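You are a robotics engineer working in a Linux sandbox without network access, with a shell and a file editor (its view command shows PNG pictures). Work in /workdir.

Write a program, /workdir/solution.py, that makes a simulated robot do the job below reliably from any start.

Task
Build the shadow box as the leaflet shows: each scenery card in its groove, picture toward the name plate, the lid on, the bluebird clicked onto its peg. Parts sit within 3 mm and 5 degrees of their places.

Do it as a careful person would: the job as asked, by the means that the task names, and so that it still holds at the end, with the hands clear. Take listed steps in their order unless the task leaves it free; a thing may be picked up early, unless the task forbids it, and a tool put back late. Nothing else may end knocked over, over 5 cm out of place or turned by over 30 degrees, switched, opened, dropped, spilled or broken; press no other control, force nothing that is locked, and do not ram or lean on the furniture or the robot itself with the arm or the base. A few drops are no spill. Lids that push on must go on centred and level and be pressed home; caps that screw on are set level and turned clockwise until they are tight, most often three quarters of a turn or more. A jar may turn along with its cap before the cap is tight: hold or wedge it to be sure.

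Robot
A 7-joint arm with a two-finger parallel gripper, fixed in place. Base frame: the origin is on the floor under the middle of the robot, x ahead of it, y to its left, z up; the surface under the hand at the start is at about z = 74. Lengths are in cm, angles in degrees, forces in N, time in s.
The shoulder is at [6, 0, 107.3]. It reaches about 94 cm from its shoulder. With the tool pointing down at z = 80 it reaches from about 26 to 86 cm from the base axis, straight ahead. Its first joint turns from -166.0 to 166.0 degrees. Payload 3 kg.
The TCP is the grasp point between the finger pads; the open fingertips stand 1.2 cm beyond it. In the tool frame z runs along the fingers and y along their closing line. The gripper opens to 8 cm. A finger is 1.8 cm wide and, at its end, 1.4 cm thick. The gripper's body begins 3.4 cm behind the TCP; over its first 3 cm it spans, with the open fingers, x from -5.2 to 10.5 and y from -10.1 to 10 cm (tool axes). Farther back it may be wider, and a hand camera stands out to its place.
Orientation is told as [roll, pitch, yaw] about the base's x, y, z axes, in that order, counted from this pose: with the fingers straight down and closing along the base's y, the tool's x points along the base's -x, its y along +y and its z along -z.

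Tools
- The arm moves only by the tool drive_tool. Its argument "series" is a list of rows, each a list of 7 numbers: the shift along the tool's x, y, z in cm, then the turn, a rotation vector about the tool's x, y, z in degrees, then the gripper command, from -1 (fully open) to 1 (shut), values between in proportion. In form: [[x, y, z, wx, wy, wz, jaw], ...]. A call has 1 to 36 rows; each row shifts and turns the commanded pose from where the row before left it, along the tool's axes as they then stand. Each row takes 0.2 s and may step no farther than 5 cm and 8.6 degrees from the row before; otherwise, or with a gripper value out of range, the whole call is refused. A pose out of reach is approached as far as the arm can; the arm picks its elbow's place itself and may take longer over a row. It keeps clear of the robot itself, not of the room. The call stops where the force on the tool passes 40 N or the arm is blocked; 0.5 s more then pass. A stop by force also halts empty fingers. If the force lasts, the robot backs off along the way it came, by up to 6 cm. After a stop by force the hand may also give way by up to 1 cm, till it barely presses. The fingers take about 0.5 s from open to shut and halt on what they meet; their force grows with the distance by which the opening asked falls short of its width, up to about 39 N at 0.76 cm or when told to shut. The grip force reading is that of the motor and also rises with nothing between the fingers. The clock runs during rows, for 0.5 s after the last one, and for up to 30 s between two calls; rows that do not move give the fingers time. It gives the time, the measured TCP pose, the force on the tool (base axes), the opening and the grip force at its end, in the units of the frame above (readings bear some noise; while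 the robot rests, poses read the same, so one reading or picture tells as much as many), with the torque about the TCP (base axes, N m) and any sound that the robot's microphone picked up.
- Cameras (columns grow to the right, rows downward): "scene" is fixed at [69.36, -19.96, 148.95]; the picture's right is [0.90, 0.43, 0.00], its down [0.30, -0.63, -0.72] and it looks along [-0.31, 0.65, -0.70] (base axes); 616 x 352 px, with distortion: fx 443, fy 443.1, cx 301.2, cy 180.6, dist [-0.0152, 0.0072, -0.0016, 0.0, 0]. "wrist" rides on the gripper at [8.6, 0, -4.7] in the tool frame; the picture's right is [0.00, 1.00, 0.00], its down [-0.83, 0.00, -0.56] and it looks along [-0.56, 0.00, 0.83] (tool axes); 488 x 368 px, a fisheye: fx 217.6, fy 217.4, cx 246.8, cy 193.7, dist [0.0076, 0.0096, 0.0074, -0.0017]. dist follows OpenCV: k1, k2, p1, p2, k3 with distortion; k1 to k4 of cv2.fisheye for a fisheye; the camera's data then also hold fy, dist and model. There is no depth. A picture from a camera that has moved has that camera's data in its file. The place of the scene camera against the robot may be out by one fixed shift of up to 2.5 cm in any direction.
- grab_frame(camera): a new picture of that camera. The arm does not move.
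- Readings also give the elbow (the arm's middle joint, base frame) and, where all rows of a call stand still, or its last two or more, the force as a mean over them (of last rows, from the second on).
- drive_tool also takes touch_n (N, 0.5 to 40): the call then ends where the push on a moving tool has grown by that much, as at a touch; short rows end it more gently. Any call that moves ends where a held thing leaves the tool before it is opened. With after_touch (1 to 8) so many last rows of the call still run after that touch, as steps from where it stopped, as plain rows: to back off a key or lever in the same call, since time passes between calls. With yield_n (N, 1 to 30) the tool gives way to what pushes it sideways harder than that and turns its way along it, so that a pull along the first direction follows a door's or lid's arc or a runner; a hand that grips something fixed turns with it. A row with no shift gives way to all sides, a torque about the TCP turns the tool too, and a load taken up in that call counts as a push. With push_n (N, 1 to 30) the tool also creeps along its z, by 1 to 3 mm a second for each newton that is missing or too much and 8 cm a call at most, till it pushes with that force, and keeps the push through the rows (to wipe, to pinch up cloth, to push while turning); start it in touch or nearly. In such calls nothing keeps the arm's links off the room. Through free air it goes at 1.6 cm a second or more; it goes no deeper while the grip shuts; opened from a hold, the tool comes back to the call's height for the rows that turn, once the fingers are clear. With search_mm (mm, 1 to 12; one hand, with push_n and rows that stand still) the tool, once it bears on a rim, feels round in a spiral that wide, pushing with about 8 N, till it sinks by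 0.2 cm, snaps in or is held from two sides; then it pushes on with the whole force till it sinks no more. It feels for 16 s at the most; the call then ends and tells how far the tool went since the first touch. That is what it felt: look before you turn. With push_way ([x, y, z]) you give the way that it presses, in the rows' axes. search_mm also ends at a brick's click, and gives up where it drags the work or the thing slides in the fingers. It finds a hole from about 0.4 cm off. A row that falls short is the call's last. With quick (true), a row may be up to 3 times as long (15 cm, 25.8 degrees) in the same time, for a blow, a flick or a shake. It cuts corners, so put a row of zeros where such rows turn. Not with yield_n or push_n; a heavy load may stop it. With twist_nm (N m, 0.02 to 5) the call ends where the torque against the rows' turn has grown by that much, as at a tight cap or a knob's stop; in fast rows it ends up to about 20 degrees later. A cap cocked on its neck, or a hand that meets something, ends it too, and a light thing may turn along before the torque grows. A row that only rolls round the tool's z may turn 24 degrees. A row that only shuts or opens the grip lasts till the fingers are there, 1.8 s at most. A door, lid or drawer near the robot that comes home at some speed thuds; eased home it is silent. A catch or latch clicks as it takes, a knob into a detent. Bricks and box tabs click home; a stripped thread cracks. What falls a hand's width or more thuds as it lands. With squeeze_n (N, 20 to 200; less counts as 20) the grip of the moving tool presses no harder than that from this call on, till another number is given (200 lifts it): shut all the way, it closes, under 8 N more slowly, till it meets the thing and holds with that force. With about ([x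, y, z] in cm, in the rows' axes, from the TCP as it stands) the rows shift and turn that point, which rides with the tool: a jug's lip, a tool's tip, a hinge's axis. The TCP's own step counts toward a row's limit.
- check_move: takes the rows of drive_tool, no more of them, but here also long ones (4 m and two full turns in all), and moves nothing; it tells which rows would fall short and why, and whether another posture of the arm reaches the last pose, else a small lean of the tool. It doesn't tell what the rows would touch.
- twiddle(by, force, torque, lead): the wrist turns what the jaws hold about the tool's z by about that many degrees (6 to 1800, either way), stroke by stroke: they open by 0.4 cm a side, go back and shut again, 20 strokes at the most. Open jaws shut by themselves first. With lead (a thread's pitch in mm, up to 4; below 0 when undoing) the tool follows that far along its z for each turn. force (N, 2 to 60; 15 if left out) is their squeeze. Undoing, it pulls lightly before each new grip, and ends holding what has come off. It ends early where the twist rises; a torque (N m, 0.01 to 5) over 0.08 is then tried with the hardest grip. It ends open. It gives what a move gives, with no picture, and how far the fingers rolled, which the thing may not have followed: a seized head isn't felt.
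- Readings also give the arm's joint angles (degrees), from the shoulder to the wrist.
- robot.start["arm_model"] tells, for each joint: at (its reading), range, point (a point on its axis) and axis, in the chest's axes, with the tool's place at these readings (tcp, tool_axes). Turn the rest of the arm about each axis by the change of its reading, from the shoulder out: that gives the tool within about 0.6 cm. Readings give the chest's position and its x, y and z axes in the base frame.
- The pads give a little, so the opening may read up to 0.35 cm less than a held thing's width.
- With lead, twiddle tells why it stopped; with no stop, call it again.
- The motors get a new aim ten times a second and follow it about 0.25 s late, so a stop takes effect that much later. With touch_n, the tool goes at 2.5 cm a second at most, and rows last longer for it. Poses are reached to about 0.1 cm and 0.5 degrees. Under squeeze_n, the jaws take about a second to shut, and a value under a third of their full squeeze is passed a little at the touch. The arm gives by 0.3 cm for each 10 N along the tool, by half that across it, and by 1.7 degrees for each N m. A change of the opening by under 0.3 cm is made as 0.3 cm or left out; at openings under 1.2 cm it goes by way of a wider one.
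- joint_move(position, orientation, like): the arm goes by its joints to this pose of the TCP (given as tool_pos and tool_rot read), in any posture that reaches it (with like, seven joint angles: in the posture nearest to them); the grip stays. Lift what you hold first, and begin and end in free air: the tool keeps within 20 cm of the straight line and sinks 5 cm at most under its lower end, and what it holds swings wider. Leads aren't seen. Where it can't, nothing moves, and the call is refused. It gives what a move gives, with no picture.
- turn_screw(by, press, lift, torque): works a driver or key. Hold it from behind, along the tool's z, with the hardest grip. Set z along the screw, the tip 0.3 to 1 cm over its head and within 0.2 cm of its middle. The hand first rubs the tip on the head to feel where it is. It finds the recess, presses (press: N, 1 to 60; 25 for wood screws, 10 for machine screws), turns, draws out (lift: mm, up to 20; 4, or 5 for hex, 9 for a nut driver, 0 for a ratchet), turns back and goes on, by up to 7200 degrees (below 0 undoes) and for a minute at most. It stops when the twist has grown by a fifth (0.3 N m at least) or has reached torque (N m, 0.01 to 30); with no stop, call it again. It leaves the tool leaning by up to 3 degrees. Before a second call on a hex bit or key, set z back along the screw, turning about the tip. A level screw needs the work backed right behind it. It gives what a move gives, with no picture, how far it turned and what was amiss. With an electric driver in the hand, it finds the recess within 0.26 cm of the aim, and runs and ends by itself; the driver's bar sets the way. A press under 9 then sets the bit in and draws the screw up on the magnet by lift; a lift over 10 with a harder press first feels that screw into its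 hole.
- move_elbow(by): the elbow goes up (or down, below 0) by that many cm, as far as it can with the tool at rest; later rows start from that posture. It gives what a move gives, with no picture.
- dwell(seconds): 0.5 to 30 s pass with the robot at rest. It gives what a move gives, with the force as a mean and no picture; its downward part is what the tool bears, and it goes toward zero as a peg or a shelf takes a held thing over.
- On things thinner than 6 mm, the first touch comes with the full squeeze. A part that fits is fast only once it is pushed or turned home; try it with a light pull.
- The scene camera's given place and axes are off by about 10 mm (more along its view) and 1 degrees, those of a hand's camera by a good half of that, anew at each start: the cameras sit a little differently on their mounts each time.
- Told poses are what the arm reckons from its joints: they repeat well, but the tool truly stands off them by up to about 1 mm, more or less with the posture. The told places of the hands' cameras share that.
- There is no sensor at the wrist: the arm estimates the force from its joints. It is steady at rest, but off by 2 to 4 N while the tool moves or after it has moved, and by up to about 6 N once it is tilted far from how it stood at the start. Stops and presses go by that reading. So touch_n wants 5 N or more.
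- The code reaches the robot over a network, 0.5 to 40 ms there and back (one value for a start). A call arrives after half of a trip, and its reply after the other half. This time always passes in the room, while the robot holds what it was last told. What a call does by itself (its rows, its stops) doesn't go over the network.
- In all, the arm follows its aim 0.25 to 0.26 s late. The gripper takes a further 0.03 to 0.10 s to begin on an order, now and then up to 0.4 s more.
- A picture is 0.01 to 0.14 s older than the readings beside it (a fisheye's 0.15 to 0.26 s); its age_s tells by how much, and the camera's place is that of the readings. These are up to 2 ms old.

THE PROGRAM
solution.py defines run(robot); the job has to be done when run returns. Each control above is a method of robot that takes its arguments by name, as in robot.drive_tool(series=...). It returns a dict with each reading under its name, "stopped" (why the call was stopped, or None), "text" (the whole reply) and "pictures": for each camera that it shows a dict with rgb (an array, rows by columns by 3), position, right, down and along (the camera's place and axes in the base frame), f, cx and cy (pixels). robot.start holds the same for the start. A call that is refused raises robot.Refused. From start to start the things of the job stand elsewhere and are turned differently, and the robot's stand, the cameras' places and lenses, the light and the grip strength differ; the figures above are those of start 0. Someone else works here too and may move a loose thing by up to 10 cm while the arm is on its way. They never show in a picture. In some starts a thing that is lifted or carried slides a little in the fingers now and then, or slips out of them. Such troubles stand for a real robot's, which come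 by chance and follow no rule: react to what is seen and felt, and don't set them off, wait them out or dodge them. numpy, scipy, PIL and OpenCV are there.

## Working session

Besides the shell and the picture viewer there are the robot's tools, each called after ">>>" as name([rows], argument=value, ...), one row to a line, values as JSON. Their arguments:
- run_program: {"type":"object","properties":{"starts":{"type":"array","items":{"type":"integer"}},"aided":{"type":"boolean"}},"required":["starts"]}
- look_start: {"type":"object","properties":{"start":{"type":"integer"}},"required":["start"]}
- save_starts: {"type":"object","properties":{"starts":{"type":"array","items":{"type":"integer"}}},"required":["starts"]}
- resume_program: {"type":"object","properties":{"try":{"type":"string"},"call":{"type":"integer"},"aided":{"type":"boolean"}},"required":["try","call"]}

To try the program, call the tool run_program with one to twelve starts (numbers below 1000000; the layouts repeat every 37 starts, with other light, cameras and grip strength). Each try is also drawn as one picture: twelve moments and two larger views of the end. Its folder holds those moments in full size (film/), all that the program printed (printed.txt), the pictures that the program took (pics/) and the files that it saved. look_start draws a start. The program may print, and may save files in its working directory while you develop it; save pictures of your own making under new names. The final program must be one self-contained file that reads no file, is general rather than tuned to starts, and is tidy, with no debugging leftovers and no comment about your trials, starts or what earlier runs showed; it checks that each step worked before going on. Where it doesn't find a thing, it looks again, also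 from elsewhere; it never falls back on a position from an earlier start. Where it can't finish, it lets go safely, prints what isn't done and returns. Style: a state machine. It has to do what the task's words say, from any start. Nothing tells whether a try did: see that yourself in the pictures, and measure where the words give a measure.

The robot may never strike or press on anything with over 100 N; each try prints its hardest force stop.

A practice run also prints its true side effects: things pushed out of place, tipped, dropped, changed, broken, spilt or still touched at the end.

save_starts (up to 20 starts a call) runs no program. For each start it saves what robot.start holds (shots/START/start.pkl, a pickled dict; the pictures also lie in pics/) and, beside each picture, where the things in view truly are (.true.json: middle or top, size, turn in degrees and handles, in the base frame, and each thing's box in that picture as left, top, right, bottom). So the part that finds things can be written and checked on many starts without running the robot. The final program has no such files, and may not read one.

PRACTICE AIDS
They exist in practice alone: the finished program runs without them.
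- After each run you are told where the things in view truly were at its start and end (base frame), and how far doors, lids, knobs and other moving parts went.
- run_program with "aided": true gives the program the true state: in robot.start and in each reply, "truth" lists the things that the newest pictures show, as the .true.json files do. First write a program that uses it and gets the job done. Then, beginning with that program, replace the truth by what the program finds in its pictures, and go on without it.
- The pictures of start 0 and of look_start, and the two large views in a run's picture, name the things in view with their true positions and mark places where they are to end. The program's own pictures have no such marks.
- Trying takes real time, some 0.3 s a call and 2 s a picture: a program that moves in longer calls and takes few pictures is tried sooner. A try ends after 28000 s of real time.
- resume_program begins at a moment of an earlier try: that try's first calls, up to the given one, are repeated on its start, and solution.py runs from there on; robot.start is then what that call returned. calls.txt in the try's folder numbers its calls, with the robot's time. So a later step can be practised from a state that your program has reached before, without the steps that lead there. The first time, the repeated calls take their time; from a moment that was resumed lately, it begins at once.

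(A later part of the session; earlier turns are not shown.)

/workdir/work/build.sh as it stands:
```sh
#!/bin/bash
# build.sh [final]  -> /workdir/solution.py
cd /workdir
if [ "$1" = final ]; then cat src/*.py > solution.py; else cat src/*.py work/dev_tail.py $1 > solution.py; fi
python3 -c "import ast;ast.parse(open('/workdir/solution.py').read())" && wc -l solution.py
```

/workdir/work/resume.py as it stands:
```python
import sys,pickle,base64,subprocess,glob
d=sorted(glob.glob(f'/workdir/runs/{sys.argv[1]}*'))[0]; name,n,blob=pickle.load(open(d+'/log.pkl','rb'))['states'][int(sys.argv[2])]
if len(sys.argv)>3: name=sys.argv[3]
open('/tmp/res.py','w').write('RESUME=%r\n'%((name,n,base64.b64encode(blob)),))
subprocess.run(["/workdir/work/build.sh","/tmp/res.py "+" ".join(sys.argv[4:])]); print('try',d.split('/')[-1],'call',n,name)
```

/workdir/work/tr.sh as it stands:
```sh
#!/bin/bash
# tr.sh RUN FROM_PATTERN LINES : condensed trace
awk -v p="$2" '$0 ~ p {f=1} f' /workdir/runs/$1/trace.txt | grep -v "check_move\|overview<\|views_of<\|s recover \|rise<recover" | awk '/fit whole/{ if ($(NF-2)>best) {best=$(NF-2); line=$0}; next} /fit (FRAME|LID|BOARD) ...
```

```bash
cd /workdir; work/tr.sh 039_start22 "slot_card red" 32 | cut -c1-170; sed -n '/^def fit_held_card/,$p' src/50_match.py; cd work; python3 resume.py 037_start31 39
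```

```text
== [0] slot_card red @233
#234 373s slot_card<<lambda> 12r  p[40.7, 41.99, 98.89] r[0.3, -0.6, 134.3] F[0.4, -0.1, -1.3] w0.19 q7 -85.7  
  fit FRAME v[0] fit_frame<track_frame<slot_card at [49.03 43.64 74.91] yaw -46.00 lean 0.01 moved [-0.    0.   -0.    0.    0.    0.02] score 0.82 n 947
  fit held v[0] fit_line<fit_held_card<fit_held_card at [45.46 37.07 92.11] yaw -45.50 lean 39.52 moved [ 0.    0.08 -0.    1.31  0.    0.44] score 0.36 n 165
  fit held v[0] fit_line<fit_held_card<fit_held_card at [45.48 37.09 92.11] yaw -45.42 lean 39.53 moved [ 0.    0.04 -0.    0.38  0.    0.06] score 0.38 n 165
   HELD [0.   0.12 0.   1.69 0.   0.5 ] 0.38
  fit held v[0] fit_line<fit_held_card<fit_held_card at [44.46 38.11 91.12] yaw -45.52 lean 29.53 moved [0.   0.09 0.   1.16 0.   0.47] score 0.36 n 219
  fit held v[0] fit_line<fit_held_card<fit_held_card at [42.53 39.93 90.93] yaw -46.07 lean 15.55 moved [ 0.   -0.08 -0.   -1.2   0.   -0.74] score 0.35 n 235
   HELD [-2.41 -0.04  1.13 -0.19 13.96  0.02] 0.35
  fit held v[0] fit_line<fit_held_card<fit_held_card at [43.3  39.18 90.4 ] yaw -46.55 lean 19.51 moved [ 0.   -0.01  0.   -0.18  0.   -0.46] score 0.31 n 234
  fit held v[0] fit_line<fit_held_card<fit_held_card at [42.75 39.73 90.43] yaw -46.15 lean 15.38 moved [-0.   -0.02  0.    0.08 -0.    0.39] score 0.30 n 235
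   HELD [-0.72 -0.02  0.28 -0.08  4.13 -0.08] 0.3
  fit held v[0] fit_line<fit_held_card<fit_held_card at [42.14 40.41 89.97] yaw -45.97 lean 9.51 moved [0.   0.01 0.   0.03 0.   0.09] score 0.43 n 237
  fit held v[0] fit_line<fit_held_card<fit_held_card at [40.78 41.89 88.24] yaw -45.97 lean 3.52 moved [-0.    0.06  0.    0.69 -0.    0.  ] score 0.42 n 239
   HELD [-2.26  0.06 -1.37  0.7  12.95  0.01] 0.42
  fit held v[0] fit_line<fit_held_card<fit_held_card at [40.91 41.65 89.83] yaw -46.14 lean 0.49 moved [-0.   -0.01  0.   -0.03 -0.   -0.08] score 0.53 n 238
  fit held v[0] fit_line<fit_held_card<fit_held_card at [40.88 41.69 89.8 ] yaw -46.07 lean 0.76 moved [-0.    0.01  0.    0.03 -0.    0.06] score 0.55 n 238
   HELD [-0.05 -0.   -0.03 -0.    0.27 -0.01] 0.55
  fit held v[0] fit_line<fit_held_card<fit_held_card at [39.74 42.92 89.99] yaw -45.83 lean 10.49 moved [-0.    0.03  0.   -0.15 -0.    0.23] score 0.36 n 215
  fit held v[0] fit_line<fit_held_card<fit_held_card at [40.43 42.22 89.41] yaw -45.49 lean 4.35 moved [ 0.    0.    0.   -0.24 -0.    0.32] score 0.49 n 237
   HELD [ 1.07  0.04 -0.39 -0.39 -6.16  0.55] 0.49
  fit held v[0] fit_line<fit_held_card<fit_held_card at [38.59 44.15 90.46] yaw -45.97 lean 20.49 moved [-0.    0.05 -0.    0.06 -0.    0.09] score 0.30 n 194
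  fit held v[0] fit_line<fit_held_card<fit_held_card at [40.12 42.55 89.21] yaw -45.60 lean 6.00 moved [-0.   -0.01  0.   -0.28 -0.    0.39] score 0.42 n 237
   HELD [  2.51   0.05  -0.39  -0.26 -14.49   0.43] 0.42
  fit held v[0] fit_line<fit_held_card<fit_held_card at [37.52 45.3  91.21] yaw -46.53 lean 30.49 moved [ 0.    0.08 -0.    0.54  0.   -0.41] score 0.39 n 179
  fit held v[0] fit_line<fit_held_card<fit_held_card at [37.53 45.31 91.21] yaw -46.55 lean 30.49 moved [-0.    0.01 -0.    0.05  0.   -0.01] score 0.37 n 179
   HELD [ 0.    0.09 -0.    0.59 -0.   -0.42] 0.37
  fit held v[0] fit_line<fit_held_card<fit_held_card at [36.57 46.36 92.22] yaw -47.11 lean 40.50 moved [ 0.    0.13  0.    1.55  0.   -0.8 ] score 0.55 n 165
  fit held v[0] fit_line<fit_held_card<fit_held_card at [36.59 46.37 92.22] yaw -46.90 lean 40.52 moved [-0.    0.02 -0.    0.45 -0.    0.16] score 0.62 n 165
   HELD [-0.    0.15  0.    2.01 -0.01 -0.64] 0.62
== [1] regrip_card red @235
#237 379s regrip_card 21r  p[29.19, 62.32, 87.91] r[0.3, 0.2, 45.0] F[-0.2, 0.4, -1.7] w0.19 q7 16.9  
def fit_held_card(view, card, colour, leeway=(2, 1, 0.5)):
    """The pose of a card in the fingers, which shows edge-on: from that line, and from where the line ends.

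    leeway holds how far it may have shifted, slid down and turned about the pads.
    """
    def fit_line(start):
        return fit(HELD_CARD_SHAPES[colour], start, [view], (0.01, 0.15, 0.01, 1, 0.01, 1), (4, 3, 2))

    def moved(x):
        return card @ shift(x[0], 0, CARD_HEIGHT + x[1]) @ turn(y=x[2]) @ shift(z=-CARD_HEIGHT)

    def misses(x):
        rows = [view.pixels(apply(moved(x), corner))[1] - view.pixels(apply(card, end))[1]
                for corner, end in zip(corners, ends) if end is not None]
        return [*rows, *x / leeway]

    card, slides = fit_line(card).pose, np.arange(-2.5, 2.51, 0.02)
    side = np.sign(apply(inverse(card), view.eye)[0])
    half = CARD_WIDTH / 2 - 0.08  # the very tip of the line is too faint to show
    corners = np.array([(side * half, 0, 0), (-side * half, 0, CARD_HEIGHT)])
    ends = (line_end(view, card, colour, corners[0] + grid(slides, 0, 0), UP),
            line_end(view, card, colour, corners[1] + grid(0, 0, slides), np.array([side, 0, 0])))
    return fit_line(moved(least_squares(misses, np.zeros(3)).x))


def fit_knocked_card(view, card, colour):
    """The same for a card that may have turned far about the pads."""
    side = np.sign(apply(inverse(card), view.eye)[0])
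    pixels = view.pixels(apply(card, grid(side * np.arange(2, 13, 0.25), 0, 0)))
    present = np.maximum(*(line_at(view, pixels, colour, breadth)[1] for breadth in (1, 2.5))) - 0.5

    def merit(seen):
        end = view.pixels(apply(seen.pose, card_solid(colour).corners))[:, 1].min()
        return seen.score + np.mean(present * np.sign(pixels[:, 1] - end))

    return max((fit_held_card(view, card @ CARD_TOP @ turn(y=angle) @ inverse(CARD_TOP), colour, (0.1, 1, 12))
                for angle in range(-40, 41, 10)), key=merit)


def card_evidence(view, colour, board, screens):
    """A picture of 1 where this card shows and -1 where it does not.

    A card's back is as pale as the frame, the leaflet and the room, so it counts for less in front of those.
    """
    bench = np.min([unlikeness(view.rgb, c) for c in (MAT, TABLE, WOOD, WALNUT)], axis=0)
    front = np.min([unlikeness(view.rgb, np.multiply(CARD_COLOURS[colour], k)) for k in (1, 1.4)], axis=0)
    front, back = (np.clip(12 * (np.minimum(bench, most) - unlike), -1, 1)
                   for unlike, most in ((front, 0.45), (unlikeness(view.rgb, CARD_BACK_LIT), 0.2)))
    rows, columns = front.shape
    ground = view.on_level(grid(np.arange(0, columns, 3), np.arange(0, rows, 3), 0)[:, :2], board[2, 3])
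    plain = view.shows(ground, screens) & np.all(np.abs(apply(inverse(board), ground)[:, :2]) < (50, 19), axis=1)
    plain = cv2.erode(np.uint8(plain).reshape(-1, len(front[0, ::3])), np.ones((3, 3)))
    plain = cv2.resize(plain, (columns, rows), interpolation=cv2.INTER_NEAREST)
    return np.float32(np.maximum(front, np.minimum(back, 0.2 + plain)))


def search_card(colour, views, board, spot, screens):
    """Likely poses of a card that lies or leans anyhow near the spot: random ones, bred for a good match."""
    cell, count, kept, random = 0.5, 3000, 80, np.random.default_rng(len(views))
    span, levels = np.arange(-22, 22, cell), np.arange(-1.5, 15, cell)
    points = grid(span, span, levels) + (*spot[:2], board[2, 3])
    votes = np.mean([view.sample(view.pixels(points), card_evidence(view, colour, board, screens))
                     * view.shows(points, screens) for view in views], axis=0)
    votes[np.any(np.abs(apply(inverse(board), points)[:, :2]) > (52, 22), axis=1)] = 0
    field = np.pad(votes.reshape(len(span), len(span), -1).transpose(1, 0, 2), 1)
    odds = np.exp(8 * votes.astype(float))

    probes = grid(np.arange(-7, 7.1), 0, np.arange(-0.6, 11, 0.93))
    solid = inside(pierced_card(colour), probes)
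    hazy = (colour == "blue") & (np.abs(probes[:, 0]) < 5.5) & (np.abs(probes[:, 2] - 3.5) < 2.5)  # pale as the mat
    probes, solid = probes[~hazy] - CARD_MIDDLE, solid[~hazy]
    weights = np.where(solid, 1 / solid.sum(), -0.6 / (~solid).sum())

    out = []
    for tip, scatter in ((90, 6), (90, 6), (90, 20), (90, 50), (45, 15), (45, 15), (10, 10), (10, 10)):
        turns = Rotation.from_rotvec(random.choice((-tip, tip), (count, 1)) * (1, 0, 0), degrees=True)
        turns = Rotation.from_rotvec(random.uniform(0, 360, (count, 1)) * UP, degrees=True) * turns
        turns = Rotation.from_rotvec(random.normal(0, scatter, (count, 3)) * (1, 1, 0), degrees=True) * turns
        places = points[random.choice(len(points), count, p=odds / odds.sum())]
        places = places - turns.apply(random.choice(probes[solid], count))
        for spread in np.geomspace(1.5, 0.15, 15):
            cells = (probes @ turns.as_matrix().transpose(0, 2, 1) + places[:, None] - points[0]) / cell + 1.5
            cells = np.clip(cells.astype(int), 0, np.array(field.shape) - 1)
            parents = np.tile(np.argsort(-field[tuple(cells.transpose(2, 0, 1))] @ weights)[:kept], 11)
            noise = random.normal(0, spread, (len(parents), 6))
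            noise[:kept] = 0
            places = places[parents] + noise[:, :3]
            turns = Rotation.from_rotvec(10 * noise[:, 3:], degrees=True) * turns[parents]
        out.append(pose(places[0], turns[0].as_matrix()) @ pose(-CARD_MIDDLE))
    return out


def right_way_round(colour, card, before, views, screens):
    """Of the four poses with this outline, the one that the card's face and scenery bear out.

    Where they tell little, it is the one that is the right way up and has turned least from before.
    """
    probes = grid(np.linspace(-6, 6, 31), 0, np.linspace(0.65, 9.35, 26))
    border, solid = on_card_border(probes), inside(pierced_card(colour), probes)
    telling = solid != solid.reshape(31, 26)[::-1, ::-1].ravel()

    def merit(place):
        total, weight = 0, 0.3
        for view in views:
            points = apply(place, probes)
            rgb, seen = view.sample(view.pixels(points)), view.shows(points, screens)
            if np.sum(seen & border) > 20:
                facing = -unit(apply(inverse(place), view.eye) - CARD_MIDDLE)[1]
                face = np.median(rgb[seen & border], axis=0)
                coloured = np.clip(5 * (unlikeness(face, CARD_BACK_LIT) - unlikeness(face, CARD_COLOURS[colour])), -1, 1)
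                alike = np.clip(1 - np.linalg.norm(rgb - face, axis=1) / 70, 0, 1)
                scenery = np.sum((alike * (2 * solid - 1))[seen & telling]) / (np.sum(seen & telling) + 10)
                total, weight = total + facing * coloured + 3 * abs(facing) * scenery, weight + abs(facing)
        return total / weight + 0.15 * place[:3, 0] @ before[:3, 0] + 0.3 * place[2, 2]

    middle = card @ pose(CARD_MIDDLE)
    return max([card, *(middle @ turn(*axis) @ pose(-CARD_MIDDLE) for axis in 180 * np.eye(3))], key=merit)


def fit_loose_card(colour, start, before, views, screens):
    for _ in range(2):
        start = right_way_round(colour, start, before, views, screens)
        seen = fit(WHOLE_CARD_SHAPES[colour], start, views, (1, 1, 1, 8, 8, 8), (6, 4, 3, 2, 2), screens)
        start = seen.pose
    return seen._replace(score=seen.score * min(seen.count / 300, 1))
2384 solution.py
try 037_start31 call 225 pinch_card
```

>>> resume_program(try="037_start31", call=225, aided=true)

```text
start 31: the program ran to its end; ended at 520 s after 91 calls; force stops 0; side effects: none; picture: runs/040_start31/film.png
truly, at the start (base frame, cm): shadow box frame middle [50.9, 39.6, 80.7], turned -136.0 degrees; blue scenery card middle [37.1, 76.5, 79.9], turned -47.0 degrees; purple scenery card middle [38.0, 55.3, 79.9], turned -47.0 degrees; teal scenery card middle [27.0, 66.9, 79.9], turned -47.0 degrees; green scenery card middle [48.2, 64.9, 79.9], turned -47.0 degrees; brown scenery card middle [32.8, 50.4, 79.9], turned -46.0 degrees; yellow scenery card middle [32.1, 71.7, 79.9], turned -47.0 degrees; red scenery card middle [42.9, 60.0, 79.9], turned -47.0 degrees; shadow box lid middle [68.7, 20.2, 77.1], turned 135.0 degrees; wooden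 bluebird middle [74.5, 7.8, 75.8], turned 8.0 degrees
truly, at the end (base frame, cm): shadow box frame middle [51.0, 39.6, 80.7], turned -135.0 degrees; blue scenery card middle [63.6, 31.7, 76.5], turned -173.0 degrees; purple scenery card middle [55.1, 35.7, 81.5], turned -135.0 degrees; teal scenery card middle [53.4, 37.3, 81.5], turned -135.0 degrees; green scenery card middle [51.7, 39.0, 81.5], turned -135.0 degrees; brown scenery card middle [49.9, 40.7, 81.5], turned -135.0 degrees; yellow scenery card middle [48.4, 42.4, 81.5], turned -135.0 degrees; red scenery card middle [46.6, 44.0, 81.5], turned -135.0 degrees; shadow box lid middle [68.8, 20.2, 77.1], turned 135.0 degrees; wooden bluebird middle [74.5, 7.8, 75.8], turned 9.0 degrees; shadow box project board middle [53.3, 44.3, 75.2], turned -47.0 degrees; shadow box leaflet middle [83.6, 59.3, 87.3], turned -57.0 degrees
Not done: blue, lid, bird
SETBACKS [('postpone_card', 'blue', 'there is no way to take the card'), ('postpone_card', 'blue', 'there is no way to take the card'), ('postpone_card', 'blue', 'there is no way to take the card')] heard []
cpu 25 s, calls 316, views 22
```

```bash
cd /workdir/work; ./build.sh
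```

```text
2383 solution.py
```

>>> run_program(starts=[1030,1031,1032,1033,1034,1035,1036,1037,1038,1039,1040,1041])

```text
start 1030: the program ran to its end; ended at 494 s after 276 calls; force stops 0; side effects: none; picture: runs/041_start1030/film.png
truly, at the start (base frame, cm): shadow box frame middle [50.9, 39.6, 80.7], turned -136.0 degrees; blue scenery card middle [37.1, 76.5, 79.9], turned -47.0 degrees; purple scenery card middle [38.0, 55.3, 79.9], turned -47.0 degrees; teal scenery card middle [27.0, 66.9, 79.9], turned -47.0 degrees; green scenery card middle [48.2, 64.9, 79.9], turned -47.0 degrees; brown scenery card middle [32.8, 50.4, 79.9], turned -46.0 degrees; yellow scenery card middle [32.1, 71.7, 79.9], turned -47.0 degrees; red scenery card middle [42.9, 60.0, 79.9], turned -47.0 degrees; shadow box lid middle [68.7, 20.2, 77.1], turned 135.0 degrees; wooden bluebird middle [74.5, 7.8, 75.8], turned 8.0 degrees
truly, at the end (base frame, cm): shadow box frame middle [50.9, 39.5, 80.7], turned -136.0 degrees; blue scenery card middle [56.4, 33.7, 81.5], turned -136.0 degrees; purple scenery card middle [54.9, 35.4, 81.5], turned -136.0 degrees; teal scenery card middle [53.1, 37.1, 81.5], turned -136.0 degrees; green scenery card middle [51.5, 38.9, 81.5], turned -136.0 degrees; brown scenery card middle [49.9, 40.6, 81.5], turned -136.0 degrees; yellow scenery card middle [48.2, 42.4, 81.5], turned -136.0 degrees; red scenery card middle [46.6, 44.1, 81.5], turned -136.0 degrees; shadow box lid middle [51.5, 39.0, 88.0], turned -136.0 degrees; wooden bluebird middle [51.5, 39.0, 91.1], turned -136.0 degrees; shadow box project board middle [53.3, 44.3, 75.2], turned -47.0 degrees
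The shadow box is built.
SETBACKS [('slot_card', 'teal', 'stopped in row 16: the held thing left the tool; the commanded pose is')] heard [('press<press_bird', 'snap')]
cpu 30 s, calls 276, views 72

start 1031: the program ran to its end; ended at 471 s after 270 calls; force stops 0; side effects: none; picture: runs/041_start1031/film.png
truly, at the start (base frame, cm): shadow box frame middle [47.9, 42.2, 80.7], turned -124.0 degrees; blue scenery card middle [32.3, 75.3, 79.9], turned -48.0 degrees; purple scenery card middle [32.7, 54.1, 79.9], turned -48.0 degrees; teal scenery card middle [22.0, 65.9, 79.9], turned -48.0 degrees; green scenery card middle [43.1, 63.5, 79.9], turned -48.0 degrees; brown scenery card middle [27.4, 49.3, 79.9], turned -48.0 degrees; yellow scenery card middle [27.2, 70.6, 79.9], turned -48.0 degrees; red scenery card middle [37.8, 58.6, 79.9], turned -48.0 degrees; shadow box lid middle [63.3, 28.5, 77.1], turned -48.0 degrees; wooden bluebird middle [55.8, 14.7, 75.9], turned -147.0 degrees
truly, at the end (base frame, cm): shadow box frame middle [47.9, 42.2, 80.7], turned -124.0 degrees; blue scenery card middle [54.7, 37.7, 81.5], turned -124.0 degrees; purple scenery card middle [52.7, 39.1, 81.5], turned -124.0 degrees; teal scenery card middle [50.6, 40.4, 81.5], turned -124.0 degrees; green scenery card middle [48.7, 41.7, 81.5], turned -124.0 degrees; brown scenery card middle [46.7, 43.1, 81.5], turned -124.0 degrees; yellow scenery card middle [44.7, 44.4, 81.5], turned -124.0 degrees; red scenery card middle [42.7, 45.7, 81.5], turned -124.0 degrees; shadow box lid middle [48.7, 41.7, 88.0], turned 56.0 degrees; wooden bluebird middle [48.7, 41.7, 91.1], turned -124.0 degrees; shadow box project board middle [47.7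, 42.7, 75.2], turned -48.0 degrees; shadow box leaflet middle [70.7, 62.0, 87.3], turned -43.0 degrees
The shadow box is built.
SETBACKS [('pick_card', 'blue', 'stopped in row 7: the held thing left the tool; the commanded pose is ')] heard [('press<press_bird', 'snap')]
cpu 27 s, calls 270, views 70

start 1032: the program ran to its end; ended at 446 s after 264 calls; force stops 0; side effects: none; picture: runs/041_start1032/film.png
truly, at the start (base frame, cm): shadow box frame middle [33.9, 43.6, 80.7], turned -59.0 degrees; blue scenery card middle [22.1, 81.5, 79.9], turned -45.0 degrees; purple scenery card middle [23.6, 60.3, 79.9], turned -45.0 degrees; teal scenery card middle [12.2, 71.5, 79.9], turned -45.0 degrees; green scenery card middle [33.4, 70.2, 79.9], turned -45.0 degrees; brown scenery card middle [18.6, 55.2, 79.9], turned -45.0 degrees; yellow scenery card middle [17.1, 76.5, 79.9], turned -45.0 degrees; red scenery card middle [28.4, 65.1, 79.9], turned -45.0 degrees; shadow box lid middle [55.6, 36.4, 77.1], turned -45.0 degrees; wooden bluebird middle [48.6, 25.8, 75.9], turned 125.0 degrees; shadow box project board middle [39.2, 49.7, 75.2], turned -45.0 degrees
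truly, at the end (base frame, cm): shadow box frame middle [34.1, 43.6, 80.7], turned -59.0 degrees; blue scenery card middle [41.0, 47.8, 81.5], turned -59.0 degrees; purple scenery card middle [38.9, 46.6, 81.5], turned -59.0 degrees; teal scenery card middle [36.9, 45.4, 81.5], turned -59.0 degrees; green scenery card middle [34.8, 44.2, 81.5], turned -59.0 degrees; brown scenery card middle [32.7, 42.9, 81.5], turned -59.0 degrees; yellow scenery card middle [30.7, 41.7, 81.5], turned -59.0 degrees; red scenery card middle [28.6, 40.5, 81.5], turned -59.0 degrees; shadow box lid middle [34.8, 44.2, 88.0], turned -59.0 degrees; wooden bluebird middle [34.8, 44.2, 91.1], turned -59.0 degrees; shadow box project board middle [39.2, 49.8, 75.2], turned -45.0 degrees
The shadow box is built.
SETBACKS [('pick_bird', 'bird', 'stopped in row 6: the held thing left the tool; the commanded pose is ')] heard [('seek<peg_bird', 'snap')]
cpu 22 s, calls 264, views 69

start 1033: the program ran to its end; ended at 525 s after 277 calls; force stops 0; side effects: none; picture: runs/041_start1033/film.png
truly, at the start (base frame, cm): shadow box frame middle [51.6, 41.6, 80.7], turned 130.0 degrees; blue scenery card middle [33.9, 70.3, 79.9], turned -43.0 degrees; purple scenery card middle [36.0, 49.2, 79.9], turned -43.0 degrees; teal scenery card middle [24.3, 60.1, 79.9], turned -43.0 degrees; green scenery card middle [45.6, 59.4, 79.9], turned -43.0 degrees; brown scenery card middle [31.1, 44.0, 79.9], turned -43.0 degrees; yellow scenery card middle [29.1, 65.2, 79.9], turned -43.0 degrees; red scenery card middle [40.7, 54.1, 79.9], turned -43.0 degrees; shadow box lid middle [70.6, 30.5, 77.1], turned 124.0 degrees; wooden bluebird middle [70.9, 5.3, 75.9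], turned -29.0 degrees; shadow box project board middle [51.9, 39.1, 75.2], turned -43.0 degrees
truly, at the end (base frame, cm): shadow box frame middle [51.7, 41.6, 80.7], turned 129.0 degrees; blue scenery card middle [45.3, 36.5, 81.5], turned 129.0 degrees; purple scenery card middle [47.2, 38.1, 81.5], turned 129.0 degrees; teal scenery card middle [49.1, 39.6, 81.5], turned 129.0 degrees; green scenery card middle [51.0, 41.1, 81.5], turned 129.0 degrees; brown scenery card middle [52.9, 42.5, 81.5], turned 129.0 degrees; yellow scenery card middle [54.8, 44.0, 81.5], turned 129.0 degrees; red scenery card middle [56.6, 45.6, 81.5], turned 129.0 degrees; shadow box lid middle [51.0, 41.0, 88.0], turned 129.0 degrees; wooden bluebird middle [51.0, 41.0, 91.1], turned 129.0 degrees; shadow box project board middle [51.9, 39.1, 75.2], turned -43.0 degrees; shadow box leaflet middle [77.3, 60.3, 87.3], turned -54.0 degrees
The shadow box is built.
SETBACKS [('peg_bird', 'bird', 'stopped in row 7: the held thing left the tool; the commanded pose is ')] heard [('peg_bird', 'thud'), ('feel<peg_bird', 'snap')]
cpu 25 s, calls 277, views 73

start 1034: the program ran to its end; ended at 629 s after 373 calls; force stops 1, the hardest at 40 N; side effects: none; picture: runs/041_start1034/film.png
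truly, at the start (base frame, cm): shadow box frame middle [42.0, 32.1, 80.7], turned -45.0 degrees; blue scenery card middle [24.6, 63.5, 79.9], turned -45.0 degrees; purple scenery card middle [26.0, 42.3, 79.9], turned -45.0 degrees; teal scenery card middle [14.7, 53.6, 79.9], turned -45.0 degrees; green scenery card middle [35.9, 52.2, 79.9], turned -45.0 degrees; brown scenery card middle [20.9, 37.3, 79.9], turned -45.0 degrees; yellow scenery card middle [19.6, 58.6, 79.9], turned -45.0 degrees; red scenery card middle [30.8, 47.1, 79.9], turned -45.0 degrees; shadow box lid middle [57.8, 18.3, 77.1], turned -45.0 degrees; wooden bluebird middle [63.5, -1.3, 75.9], turned 41.0 degrees
truly, at the end (base frame, cm): shadow box frame middle [41.9, 32.3, 80.7], turned -45.0 degrees; blue scenery card middle [47.6, 38.0, 81.5], turned -45.0 degrees; purple scenery card middle [46.0, 36.2, 81.5], turned -45.0 degrees; teal scenery card middle [44.2, 34.6, 81.5], turned -45.0 degrees; green scenery card middle [42.6, 32.9, 81.5], turned -45.0 degrees; brown scenery card middle [40.9, 31.1, 81.5], turned -45.0 degrees; yellow scenery card middle [39.2, 29.5, 81.5], turned -45.0 degrees; red scenery card middle [37.5, 27.8, 81.5], turned -45.0 degrees; shadow box lid middle [42.6, 32.9, 88.0], turned -45.0 degrees; wooden bluebird middle [42.6, 32.9, 91.1], turned -45.0 degrees; shadow box project board middle [41.6, 31.7, 75.2], turned -45.0 degrees
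Not done: bird
SETBACKS [('pick_card', 'brown', 'stopped in row 1: the force on the tool passed its limit at 40 N (the '), ('check_bird', 'bird', 'the bird is not clicked onto its peg'), ('find_bird', 'bird', 'a pose is out of reach'), ('pick_bird', 'bird', 'there is no room to take the bird'), ('pick_bird', 'bird', 'there is no room to take the bird'), ('find_bird', 'bird', 'a pose is out of reach'), ('pick_bird', 'bird', 'there is no room to take the bird'), ('find_bird', 'bird', 'a pose is out of reach'), ('pick_bird', 'bird', 'there is no room to take the bird')] heard [('feel<peg_bird', 'snap')]
cpu 43 s, calls 373, views 109

start 1035: the program ran to its end; ended at 484 s after 259 calls; force stops 0; side effects: none; picture: runs/041_start1035/film.png
truly, at the start (base frame, cm): shadow box frame middle [35.8, 44.3, 80.7], turned 55.0 degrees; blue scenery card middle [19.1, 78.6, 79.9], turned -43.0 degrees; purple scenery card middle [21.3, 57.5, 79.9], turned -43.0 degrees; teal scenery card middle [9.6, 68.3, 79.9], turned -43.0 degrees; green scenery card middle [30.8, 67.7, 79.9], turned -43.0 degrees; brown scenery card middle [16.4, 52.2, 79.9], turned -43.0 degrees; yellow scenery card middle [14.3, 73.5, 79.9], turned -43.0 degrees; red scenery card middle [25.9, 62.4, 79.9], turned -43.0 degrees; shadow box lid middle [55.7, 35.3, 77.1], turned -48.0 degrees; wooden bluebird middle [47.0, 19.7, 75.9], turned -121.0 degrees
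truly, at the end (base frame, cm): shadow box frame middle [35.4, 44.4, 80.7], turned 55.0 degrees; blue scenery card middle [28.8, 49.0, 81.5], turned 55.0 degrees; purple scenery card middle [30.7, 47.6, 81.5], turned 55.0 degrees; teal scenery card middle [32.7, 46.2, 81.5], turned 55.0 degrees; green scenery card middle [34.7, 44.9, 81.5], turned 55.0 degrees; brown scenery card middle [36.7, 43.5, 81.5], turned 55.0 degrees; yellow scenery card middle [38.7, 42.2, 81.5], turned 55.0 degrees; red scenery card middle [40.7, 40.8, 81.5], turned 55.0 degrees; shadow box lid middle [34.7, 44.9, 88.0], turned 55.0 degrees; wooden bluebird middle [34.7, 44.9, 91.1], turned 55.0 degrees; shadow box project board middle [37.2, 47.4, 75.2], turned -43.0 degrees
The shadow box is built.
SETBACKS [('pick_bird', 'bird', 'the bird is not where it was')] heard [('feel<peg_bird', 'snap')]
cpu 23 s, calls 259, views 69

start 1036: the program ran to its end; ended at 571 s after 326 calls; force stops 0; side effects: none; picture: runs/041_start1036/film.png
truly, at the start (base frame, cm): shadow box frame middle [41.5, 37.8, 80.7], turned -45.0 degrees; blue scenery card middle [24.1, 69.2, 79.9], turned -45.0 degrees; purple scenery card middle [25.5, 48.0, 79.9], turned -45.0 degrees; teal scenery card middle [14.2, 59.3, 79.9], turned -45.0 degrees; green scenery card middle [35.4, 57.9, 79.9], turned -45.0 degrees; brown scenery card middle [20.4, 42.9, 79.9], turned -45.0 degrees; yellow scenery card middle [19.1, 64.3, 79.9], turned -45.0 degrees; red scenery card middle [30.3, 52.8, 79.9], turned -45.0 degrees; shadow box lid middle [61.1, 25.5, 77.1], turned 26.0 degrees; wooden bluebird middle [44.6, 12.5, 75.8], turned 47.0 degrees; shadow box project board middle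 [41.0, 37.4, 75.2], turned -45.0 degrees
truly, at the end (base frame, cm): shadow box frame middle [41.4, 37.8, 80.7], turned -45.0 degrees; blue scenery card middle [47.0, 43.6, 81.5], turned -45.0 degrees; purple scenery card middle [45.4, 41.9, 81.5], turned -44.0 degrees; teal scenery card middle [43.7, 40.1, 81.5], turned -45.0 degrees; green scenery card middle [42.0, 38.4, 81.5], turned -45.0 degrees; brown scenery card middle [40.3, 36.7, 81.5], turned -44.0 degrees; yellow scenery card middle [38.6, 35.0, 81.5], turned -45.0 degrees; red scenery card middle [36.9, 33.3, 81.5], turned -45.0 degrees; shadow box lid middle [42.0, 38.4, 88.0], turned -45.0 degrees; wooden bluebird middle [42.0, 38.4, 91.1], turned -45.0 degrees; shadow box project board middle [41.0, 37.4, 75.2], turned -45.0 degrees; shadow box leaflet middle [68.1, 54.3, 87.3], turned -35.0 degrees
The shadow box is built.
SETBACKS [('pinch_bird', 'bird', 'stopped in row 6: the held thing left the tool; the commanded pose is '), ('set_down_bird', 'bird', 'stopped in row 8: the held thing left the tool; the commanded pose is '), ('set_down_bird', 'bird', 'stopped in row 36: the held thing left the tool; the commanded pose is')] heard [('set_down_bird', 'thud'), ('set_down_bird', 'thud'), ('feel<peg_bird', 'snap')]
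cpu 32 s, calls 326, views 87

start 1037: the program ran to its end; ended at 440 s after 241 calls; force stops 0; side effects: none; picture: runs/041_start1037/film.png
truly, at the start (base frame, cm): shadow box frame middle [43.7, 54.3, 80.7], turned -135.0 degrees; blue scenery card middle [19.9, 80.0, 79.9], turned -44.0 degrees; purple scenery card middle [21.6, 58.8, 79.9], turned -44.0 degrees; teal scenery card middle [10.1, 69.9, 79.9], turned -44.0 degrees; green scenery card middle [31.4, 68.9, 79.9], turned -44.0 degrees; brown scenery card middle [16.7, 53.7, 79.9], turned -44.0 degrees; yellow scenery card middle [15.0, 75.0, 79.9], turned -44.0 degrees; red scenery card middle [26.4, 63.7, 79.9], turned -44.0 degrees; shadow box lid middle [53.8, 35.3, 77.1], turned -44.0 degrees; wooden bluebird middle [55.3, 11.6, 75.9], turned 137.0 degrees
truly, at the end (base frame, cm): shadow box frame middle [43.8, 54.3, 80.7], turned -136.0 degrees; blue scenery card middle [49.6, 48.6, 81.5], turned -136.0 degrees; purple scenery card middle [47.8, 50.3, 81.5], turned -136.0 degrees; teal scenery card middle [46.2, 52.0, 81.5], turned -136.0 degrees; green scenery card middle [44.5, 53.6, 81.5], turned -136.0 degrees; brown scenery card middle [42.8, 55.4, 81.5], turned -136.0 degrees; yellow scenery card middle [41.1, 57.2, 81.5], turned -136.0 degrees; red scenery card middle [39.5, 58.8, 81.5], turned -136.0 degrees; shadow box lid middle [44.5, 53.7, 88.0], turned -136.0 degrees; wooden bluebird middle [44.5, 53.7, 91.1], turned -136.0 degrees; shadow box leaflet middle [63.1, 67.9, 87.3], turned -35.0 degrees; shadow box project board middle [37.4, 48.4, 75.2], turned -44.0 degrees
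The shadow box is built.
SETBACKS [] heard [('feel<peg_bird', 'snap')]
cpu 20 s, calls 241, views 63

start 1038: the program ran to its end; ended at 438 s after 244 calls; force stops 0; side effects: none; picture: runs/041_start1038/film.png
truly, at the start (base frame, cm): shadow box frame middle [44.0, 49.5, 80.7], turned 55.0 degrees; blue scenery card middle [23.9, 78.0, 79.9], turned -48.0 degrees; purple scenery card middle [24.3, 56.8, 79.9], turned -48.0 degrees; teal scenery card middle [13.5, 68.7, 79.9], turned -48.0 degrees; green scenery card middle [34.7, 66.2, 79.9], turned -48.0 degrees; brown scenery card middle [18.9, 52.0, 79.9], turned -48.0 degrees; yellow scenery card middle [18.8, 73.4, 79.9], turned -48.0 degrees; red scenery card middle [29.3, 61.3, 79.9], turned -48.0 degrees; shadow box lid middle [54.8, 31.1, 77.1], turned -48.0 degrees; wooden bluebird middle [66.1, 18.1, 75.9], turned -114.0 degrees; shadow box project board middle [39.2, 45.4, 75.2], turned -48.0 degrees
truly, at the end (base frame, cm): shadow box frame middle [44.0, 49.3, 80.7], turned 55.0 degrees; blue scenery card middle [37.4, 53.9, 81.5], turned 55.0 degrees; purple scenery card middle [39.3, 52.6, 81.5], turned 55.0 degrees; teal scenery card middle [41.3, 51.3, 81.5], turned 55.0 degrees; green scenery card middle [43.2, 49.8, 81.5], turned 55.0 degrees; brown scenery card middle [45.2, 48.5, 81.5], turned 55.0 degrees; yellow scenery card middle [47.2, 47.1, 81.5], turned 55.0 degrees; red scenery card middle [49.1, 45.6, 81.5], turned 55.0 degrees; shadow box lid middle [43.2, 49.8, 88.0], turned -125.0 degrees; wooden bluebird middle [43.2, 49.8, 91.1], turned 54.0 degrees; shadow box project board middle [39.2, 45.4, 75.2], turned -48.0 degrees; shadow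 box leaflet middle [64.5, 67.5, 87.3], turned -39.0 degrees
The shadow box is built.
SETBACKS [] heard [('press<press_bird', 'snap')]
cpu 19 s, calls 244, views 63

start 1039: the program ran to its end; ended at 407 s after 243 calls; force stops 0; side effects: none; picture: runs/041_start1039/film.png
truly, at the start (base frame, cm): shadow box frame middle [46.4, 38.5, 80.7], turned -40.0 degrees; blue scenery card middle [28.4, 78.0, 79.9], turned -45.0 degrees; purple scenery card middle [29.8, 56.8, 79.9], turned -45.0 degrees; teal scenery card middle [18.5, 68.1, 79.9], turned -45.0 degrees; green scenery card middle [39.7, 66.6, 79.9], turned -45.0 degrees; brown scenery card middle [24.7, 51.7, 79.9], turned -45.0 degrees; yellow scenery card middle [23.5, 73.0, 79.9], turned -45.0 degrees; red scenery card middle [34.6, 61.6, 79.9], turned -45.0 degrees; shadow box lid middle [55.9, 19.6, 77.1], turned -134.0 degrees; wooden bluebird middle [72.7, 16.2, 75.9], turned 170.0 degrees
truly, at the end (base frame, cm): shadow box frame middle [46.3, 38.6, 80.7], turned -40.0 degrees; blue scenery card middle [51.5, 44.8, 81.5], turned -40.0 degrees; purple scenery card middle [50.0, 43.0, 81.5], turned -40.0 degrees; teal scenery card middle [48.4, 41.1, 81.5], turned -40.0 degrees; green scenery card middle [46.8, 39.3, 81.5], turned -40.0 degrees; brown scenery card middle [45.4, 37.5, 81.5], turned -40.0 degrees; yellow scenery card middle [43.9, 35.6, 81.5], turned -40.0 degrees; red scenery card middle [42.3, 33.8, 81.5], turned -39.0 degrees; shadow box lid middle [46.9, 39.3, 88.0], turned 140.0 degrees; wooden bluebird middle [46.9, 39.3, 91.1], turned -40.0 degrees; shadow box project board middle [45.3, 46.1, 75.2], turned -45.0 degrees; shadow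 box leaflet middle [69.0, 62.7, 87.3], turned -42.0 degrees
The shadow box is built.
SETBACKS [] heard [('press<press_bird', 'snap')]
cpu 20 s, calls 243, views 63

start 1040: the program ran to its end; ended at 758 s after 405 calls; force stops 0; side effects: scene branch on the floor; picture: runs/041_start1040/film.png
truly, at the start (base frame, cm): shadow box frame middle [34.4, 48.4, 80.7], turned -44.0 degrees; blue scenery card middle [16.4, 79.4, 79.9], turned -44.0 degrees; purple scenery card middle [18.2, 58.3, 79.9], turned -44.0 degrees; teal scenery card middle [6.7, 69.3, 79.9], turned -44.0 degrees; green scenery card middle [27.9, 68.4, 79.9], turned -44.0 degrees; brown scenery card middle [13.3, 53.1, 79.9], turned -44.0 degrees; yellow scenery card middle [11.5, 74.4, 79.9], turned -44.0 degrees; red scenery card middle [22.9, 63.2, 79.9], turned -44.0 degrees; shadow box lid middle [47.5, 32.6, 77.1], turned 58.0 degrees; wooden bluebird middle [64.0, 17.6, 75.6], turned -4.0 degrees; shadow box project board middle [34.0, 48.0, 75.2], turned -44.0 degrees
truly, at the end (base frame, cm): shadow box frame middle [34.5, 48.5, 80.7], turned -44.0 degrees; blue scenery card middle [40.2, 54.4, 81.5], turned -44.0 degrees; purple scenery card middle [38.4, 52.7, 81.5], turned -44.0 degrees; teal scenery card middle [36.9, 50.9, 81.5], turned -44.0 degrees; green scenery card middle [35.1, 49.2, 81.5], turned -44.0 degrees; yellow scenery card middle [11.6, 74.5, 79.9], turned -44.0 degrees; red scenery card middle [23.3, 63.5, 79.9], turned -44.0 degrees; shadow box lid middle [47.5, 32.6, 77.1], turned 58.0 degrees; wooden bluebird middle [64.0, 17.6, 75.6], turned -4.0 degrees; shadow box project board middle [34.0, 48.0, 75.2], turned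 -44.0 degrees; shadow box leaflet middle [54.8, 71.3, 87.3], turned -55.0 degrees
Not done: brown, yellow, red, lid, bird
SETBACKS [('slot_card', 'teal', 'stopped in row 9: the held thing left the tool; the commanded pose is '), ('slot_card', 'brown', 'stopped in row 4: the held thing left the tool; the commanded pose is '), ('find_card', 'brown', 'the card is not in sight'), ('find_card', 'brown', 'the card is not in sight'), ('find_card', 'brown', 'the card is not in sight'), ('find_card', 'brown', 'the card is not in sight'), ('find_card', 'brown', 'the card is not in sight'), ('find_card', 'brown', 'the card is not in sight'), ('find_card', 'brown', 'the card is not in sight')] heard [('slot_card', 'thud'), ('recover', 'thud')]
cpu 207 s, calls 405, views 124

start 1041: the program ran to its end; ended at 664 s after 357 calls; force stops 1, the hardest at 40 N; side effects: none; picture: runs/041_start1041/film.png
truly, at the start (base frame, cm): shadow box frame middle [42.5, 38.0, 80.7], turned 138.0 degrees; blue scenery card middle [31.4, 77.2, 79.9], turned -47.0 degrees; purple scenery card middle [31.9, 55.9, 79.9], turned -47.0 degrees; teal scenery card middle [21.1, 67.7, 79.9], turned -47.0 degrees; green scenery card middle [42.2, 65.4, 79.9], turned -47.0 degrees; brown scenery card middle [26.7, 51.1, 79.9], turned -47.0 degrees; yellow scenery card middle [26.3, 72.4, 79.9], turned -47.0 degrees; red scenery card middle [36.9, 60.5, 79.9], turned -47.0 degrees; shadow box lid middle [65.4, 31.3, 77.1], turned -45.0 degrees; wooden bluebird middle [70.7, 12.5, 75.9], turned 102.0 degrees; shadow box project board middle [47.0, 44.7, 75.2], turned -47.0 degrees
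truly, at the end (base frame, cm): shadow box frame middle [42.5, 38.0, 80.7], turned 138.0 degrees; blue scenery card middle [37.1, 32.0, 81.5], turned 138.0 degrees; purple scenery card middle [38.6, 33.7, 81.5], turned 138.0 degrees; teal scenery card middle [40.3, 35.5, 81.5], turned 138.0 degrees; green scenery card middle [41.8, 37.3, 81.5], turned 138.0 degrees; brown scenery card middle [43.5, 39.1, 81.5], turned 138.0 degrees; yellow scenery card middle [45.2, 40.8, 81.5], turned 138.0 degrees; red scenery card middle [46.8, 42.5, 81.5], turned 138.0 degrees; shadow box lid middle [41.9, 37.3, 88.0], turned -43.0 degrees; wooden bluebird middle [41.9, 37.3, 91.1], turned 137.0 degrees; shadow box project board middle [47.0, 44.7, 75.2], turned -47.0 degrees
The shadow box is built.
SETBACKS [('pick_card', 'brown', 'stopped in row 1: the force on the tool passed its limit at 40 N (the '), ('pick_card', 'brown', 'the card is not in its stand'), ('lay_card', 'brown', 'the frame is not where it was'), ('find_card', 'brown', 'the card is not in sight')] heard [('feel<peg_bird', 'snap')]
cpu 73 s, calls 357, views 94
```

```bash
cd /workdir; work/tr.sh 041_start1034 "pick_card brown" 22 | cut -c1-230; echo; work/tr.sh 041_start1041 "pick_card brown" 24 | cut -c1-230
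```

```text
== [13] pick_card brown @106
#108 177s pick_card 9r  p[16.49, 32.75, 92.15] r[0.1, -0.2, 135.1] F[-0.2, 0.5, -0.2] w7.96 q7 -64.1  
#110 179s pick_card 4r  p[19.31, 35.6, 91.09] r[0.2, 0.2, 135.1] F[0.1, -0.3, 1.1] w7.96 q7 -65.6  
  fit brown v[31, 32] pick_card at [20.87 37.31 74.84] yaw -43.92 lean 4.46 moved [-0.12 -0.15  0.02 -0.46 -0.    1.05] score 0.32 n 494
  fit brown v[31, 32] pick_card at [20.87 37.31 74.84] yaw -43.93 lean 4.43 moved [-0.12 -0.15  0.03 -2.43 -0.    1.05] score 0.32 n 493
  fit brown v[31, 32] pick_card at [21.08 37.37 74.86] yaw -45.08 lean 2.89 moved [-0.02  0.04  0.05  2.89  0.01 -0.1 ] score 0.91 n 464
  fit brown v[31, 32] pick_card at [21.08 37.37 74.86] yaw -45.07 lean 2.91 moved [-0.02  0.05  0.05  0.91  0.01 -0.1 ] score 0.91 n 464
  fit brown v[31, 32] pick_card at [21.08 37.37 74.86] yaw -45.07 lean 2.93 moved [-0.02  0.05  0.05 -1.07  0.01 -0.1 ] score 0.91 n 464
#112 181s take<pick_card 6r  p[21.08, 37.39, 87.2] r[0.2, 0.2, 134.6] F[-0.6, -0.4, 1.3] w2.35 q7 -66.3  
#113 182s feel<take<pick_card 7r {t: 8.0} p[21.08, 37.41, 84.13] r[0.2, 0.2, 134.6] F[-1.4, -0.2, 2.0] w2.35 q7 -66.1  
#114 184s grip<shut_on<take 7r {sq: 20} p[21.04, 37.44, 84.12] r[0.1, -0.2, 134.8] F[-1.3, -0.2, 2.5] w0.2 q7 -67.1 stopped in row 1: the force on the tool passed its limit at 40 N (the readings are f
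!! SETBACK pick_card brown stopped in row 1: the force on the tool passed its limit at 40 N (the readings are from after the stop); the commanded pose is now the measured one
brown: stopped in row 1: the force on the tool passed its limit at 40 N (the readings are from after the stop); the commanded pose is now the measured one
== [14] recover brown @114
  fit BOARD v[33, 34, 35] fitted<track_board<recover at [41.52 31.73 74.79] yaw -45.00 lean 0.07 moved [-0.07  0.   -0.02  0.03  0.06 -0.03] score 0.96 n 1420
== [15] pick_card brown @123
#125 203s pick_card 18r  p[16.32, 32.65, 92.03] r[-0.3, 0.1, 135.2] F[-0.9, -0.9, 1.6] w7.99 q7 -62.5  
#127 204s pick_card 4r  p[19.3, 35.58, 91.05] r[-0.1, 0.0, 135.1] F[-1.0, -0.6, 2.4] w7.99 q7 -65.1  
  fit brown v[36, 37] pick_card at [21.1  37.5  74.82] yaw -43.38 lean 0.64 moved [-0.02  0.14  0.04  3.36 -0.01  1.62] score 0.44 n 484
  fit brown v[36, 37] pick_card at [21.12 37.51 74.82] yaw -43.33 lean 0.50 moved [-0.02  0.16  0.03  1.5  -0.01  1.67] score 0.43 n 482
  fit brown v[36, 37] pick_card at [21.04 37.36 74.87] yaw -45.24 lean 0.28 moved [ 0.03  0.01  0.08  0.28  0.   -0.24] score 0.89 n 464
  fit brown v[36, 37] pick_card at [21.05 37.37 74.87] yaw -45.23 lean 0.30 moved [ 0.03  0.02  0.08 -1.7   0.   -0.22] score 0.89 n 464

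== [15] pick_card brown @117
#119 227s pick_card 24r  p[22.06, 46.87, 92.27] r[-0.3, 0.3, 132.3] F[-0.4, 0.0, 1.0] w8.01 q7 -58.3  
#121 228s pick_card 4r  p[24.98, 49.48, 91.23] r[0.2, 0.0, 132.8] F[-0.3, -1.1, 0.4] w8.01 q7 -58.7  
  fit brown v[31, 32] pick_card at [26.53 51.23 74.99] yaw -46.46 lean 5.39 moved [-0.25 -0.14  0.02 -1.39  0.    0.94] score 0.22 n 444
  fit brown v[31, 32] pick_card at [26.43 51.38 75.  ] yaw -46.41 lean 5.15 moved [-0.43 -0.12  0.04 -3.15  0.    0.99] score 0.22 n 439
  fit brown v[31, 32] pick_card at [26.82 51.23 74.96] yaw -47.57 lean 2.89 moved [-0.06  0.07  0.    2.89 -0.   -0.18] score 0.92 n 424
  fit brown v[31, 32] pick_card at [26.82 51.23 74.96] yaw -47.57 lean 2.90 moved [-0.06  0.07 -0.    0.9  -0.   -0.17] score 0.92 n 424
  fit brown v[31, 32] pick_card at [26.82 51.23 74.96] yaw -47.57 lean 2.91 moved [-0.06  0.08 -0.   -1.09 -0.   -0.17] score 0.92 n 424
#123 230s take<pick_card 6r  p[26.87, 51.27, 87.17] r[0.0, -0.3, 132.2] F[-1.1, 0.1, 0.3] w2.41 q7 -57.3  
#124 232s feel<take<pick_card 6r {t: 8.0} p[26.78, 51.26, 84.37] r[0.0, -0.3, 132.2] F[-1.5, -1.0, 0.8] w2.41 q7 -55.7  
#125 233s grip<shut_on<take 7r {sq: 20} p[26.75, 51.24, 84.38] r[0.2, -0.3, 132.3] F[1.2, 0.7, 1.0] w0.19 q7 -55.7 stopped in row 1: the force on the tool passed its limit at 40 N (the readings are fr
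!! SETBACK pick_card brown stopped in row 1: the force on the tool passed its limit at 40 N (the readings are from after the stop); the commanded pose is now the measured one
brown: stopped in row 1: the force on the tool passed its limit at 40 N (the readings are from after the stop); the commanded pose is now the measured one
== [16] recover brown @125
  fit BOARD v[33, 34, 35] fitted<track_board<recover at [47.03 44.68 74.89] yaw -47.47 lean 0.02 moved [-0.06  0.01 -0.07  0.01 -0.02 -0.08] score 0.93 n 1491
== [17] pick_card brown @134
#136 252s pick_card 17r  p[21.96, 46.91, 92.34] r[-0.1, -0.1, 132.4] F[0.4, -1.1, 0.4] w7.97 q7 -58.9  
#138 253s pick_card 4r  p[25.03, 49.56, 91.18] r[0.0, -0.1, 132.4] F[-0.6, -1.8, 0.3] w7.97 q7 -58.9  
  fit brown v[36, 37] pick_card at [26.58 51.36 74.88] yaw -47.47 lean 5.43 moved [-0.24 -0.05 -0.01 -1.43  0.    0.  ] score 0.17 n 440
  fit brown v[36, 37] pick_card at [26.57 51.44 74.88] yaw -47.47 lean 5.17 moved [-0.31 -0.01 -0.01 -3.17  0.    0.01] score 0.18 n 437
  fit brown v[36, 37] pick_card at [26.54 51.45 74.9 ] yaw -47.28 lean 0.74 moved [-0.33 -0.02  0.02 -0.74  0.    0.2 ] score 0.21 n 424
  fit brown v[36, 37] pick_card at [26.59 51.36 74.89] yaw -47.84 lean 2.61 moved [-0.24 -0.05  0.01  0.61  0.   -0.36] score 0.23 n 424
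  fit brown v[36, 37] pick_card at [26.42 51.54 74.9 ] yaw -47.74 lean 2.64 moved [-0.49 -0.05  0.02 -1.36  0.   -0.27] score 0.26 n 424
!! SETBACK pick_card brown the card is not in its stand
```

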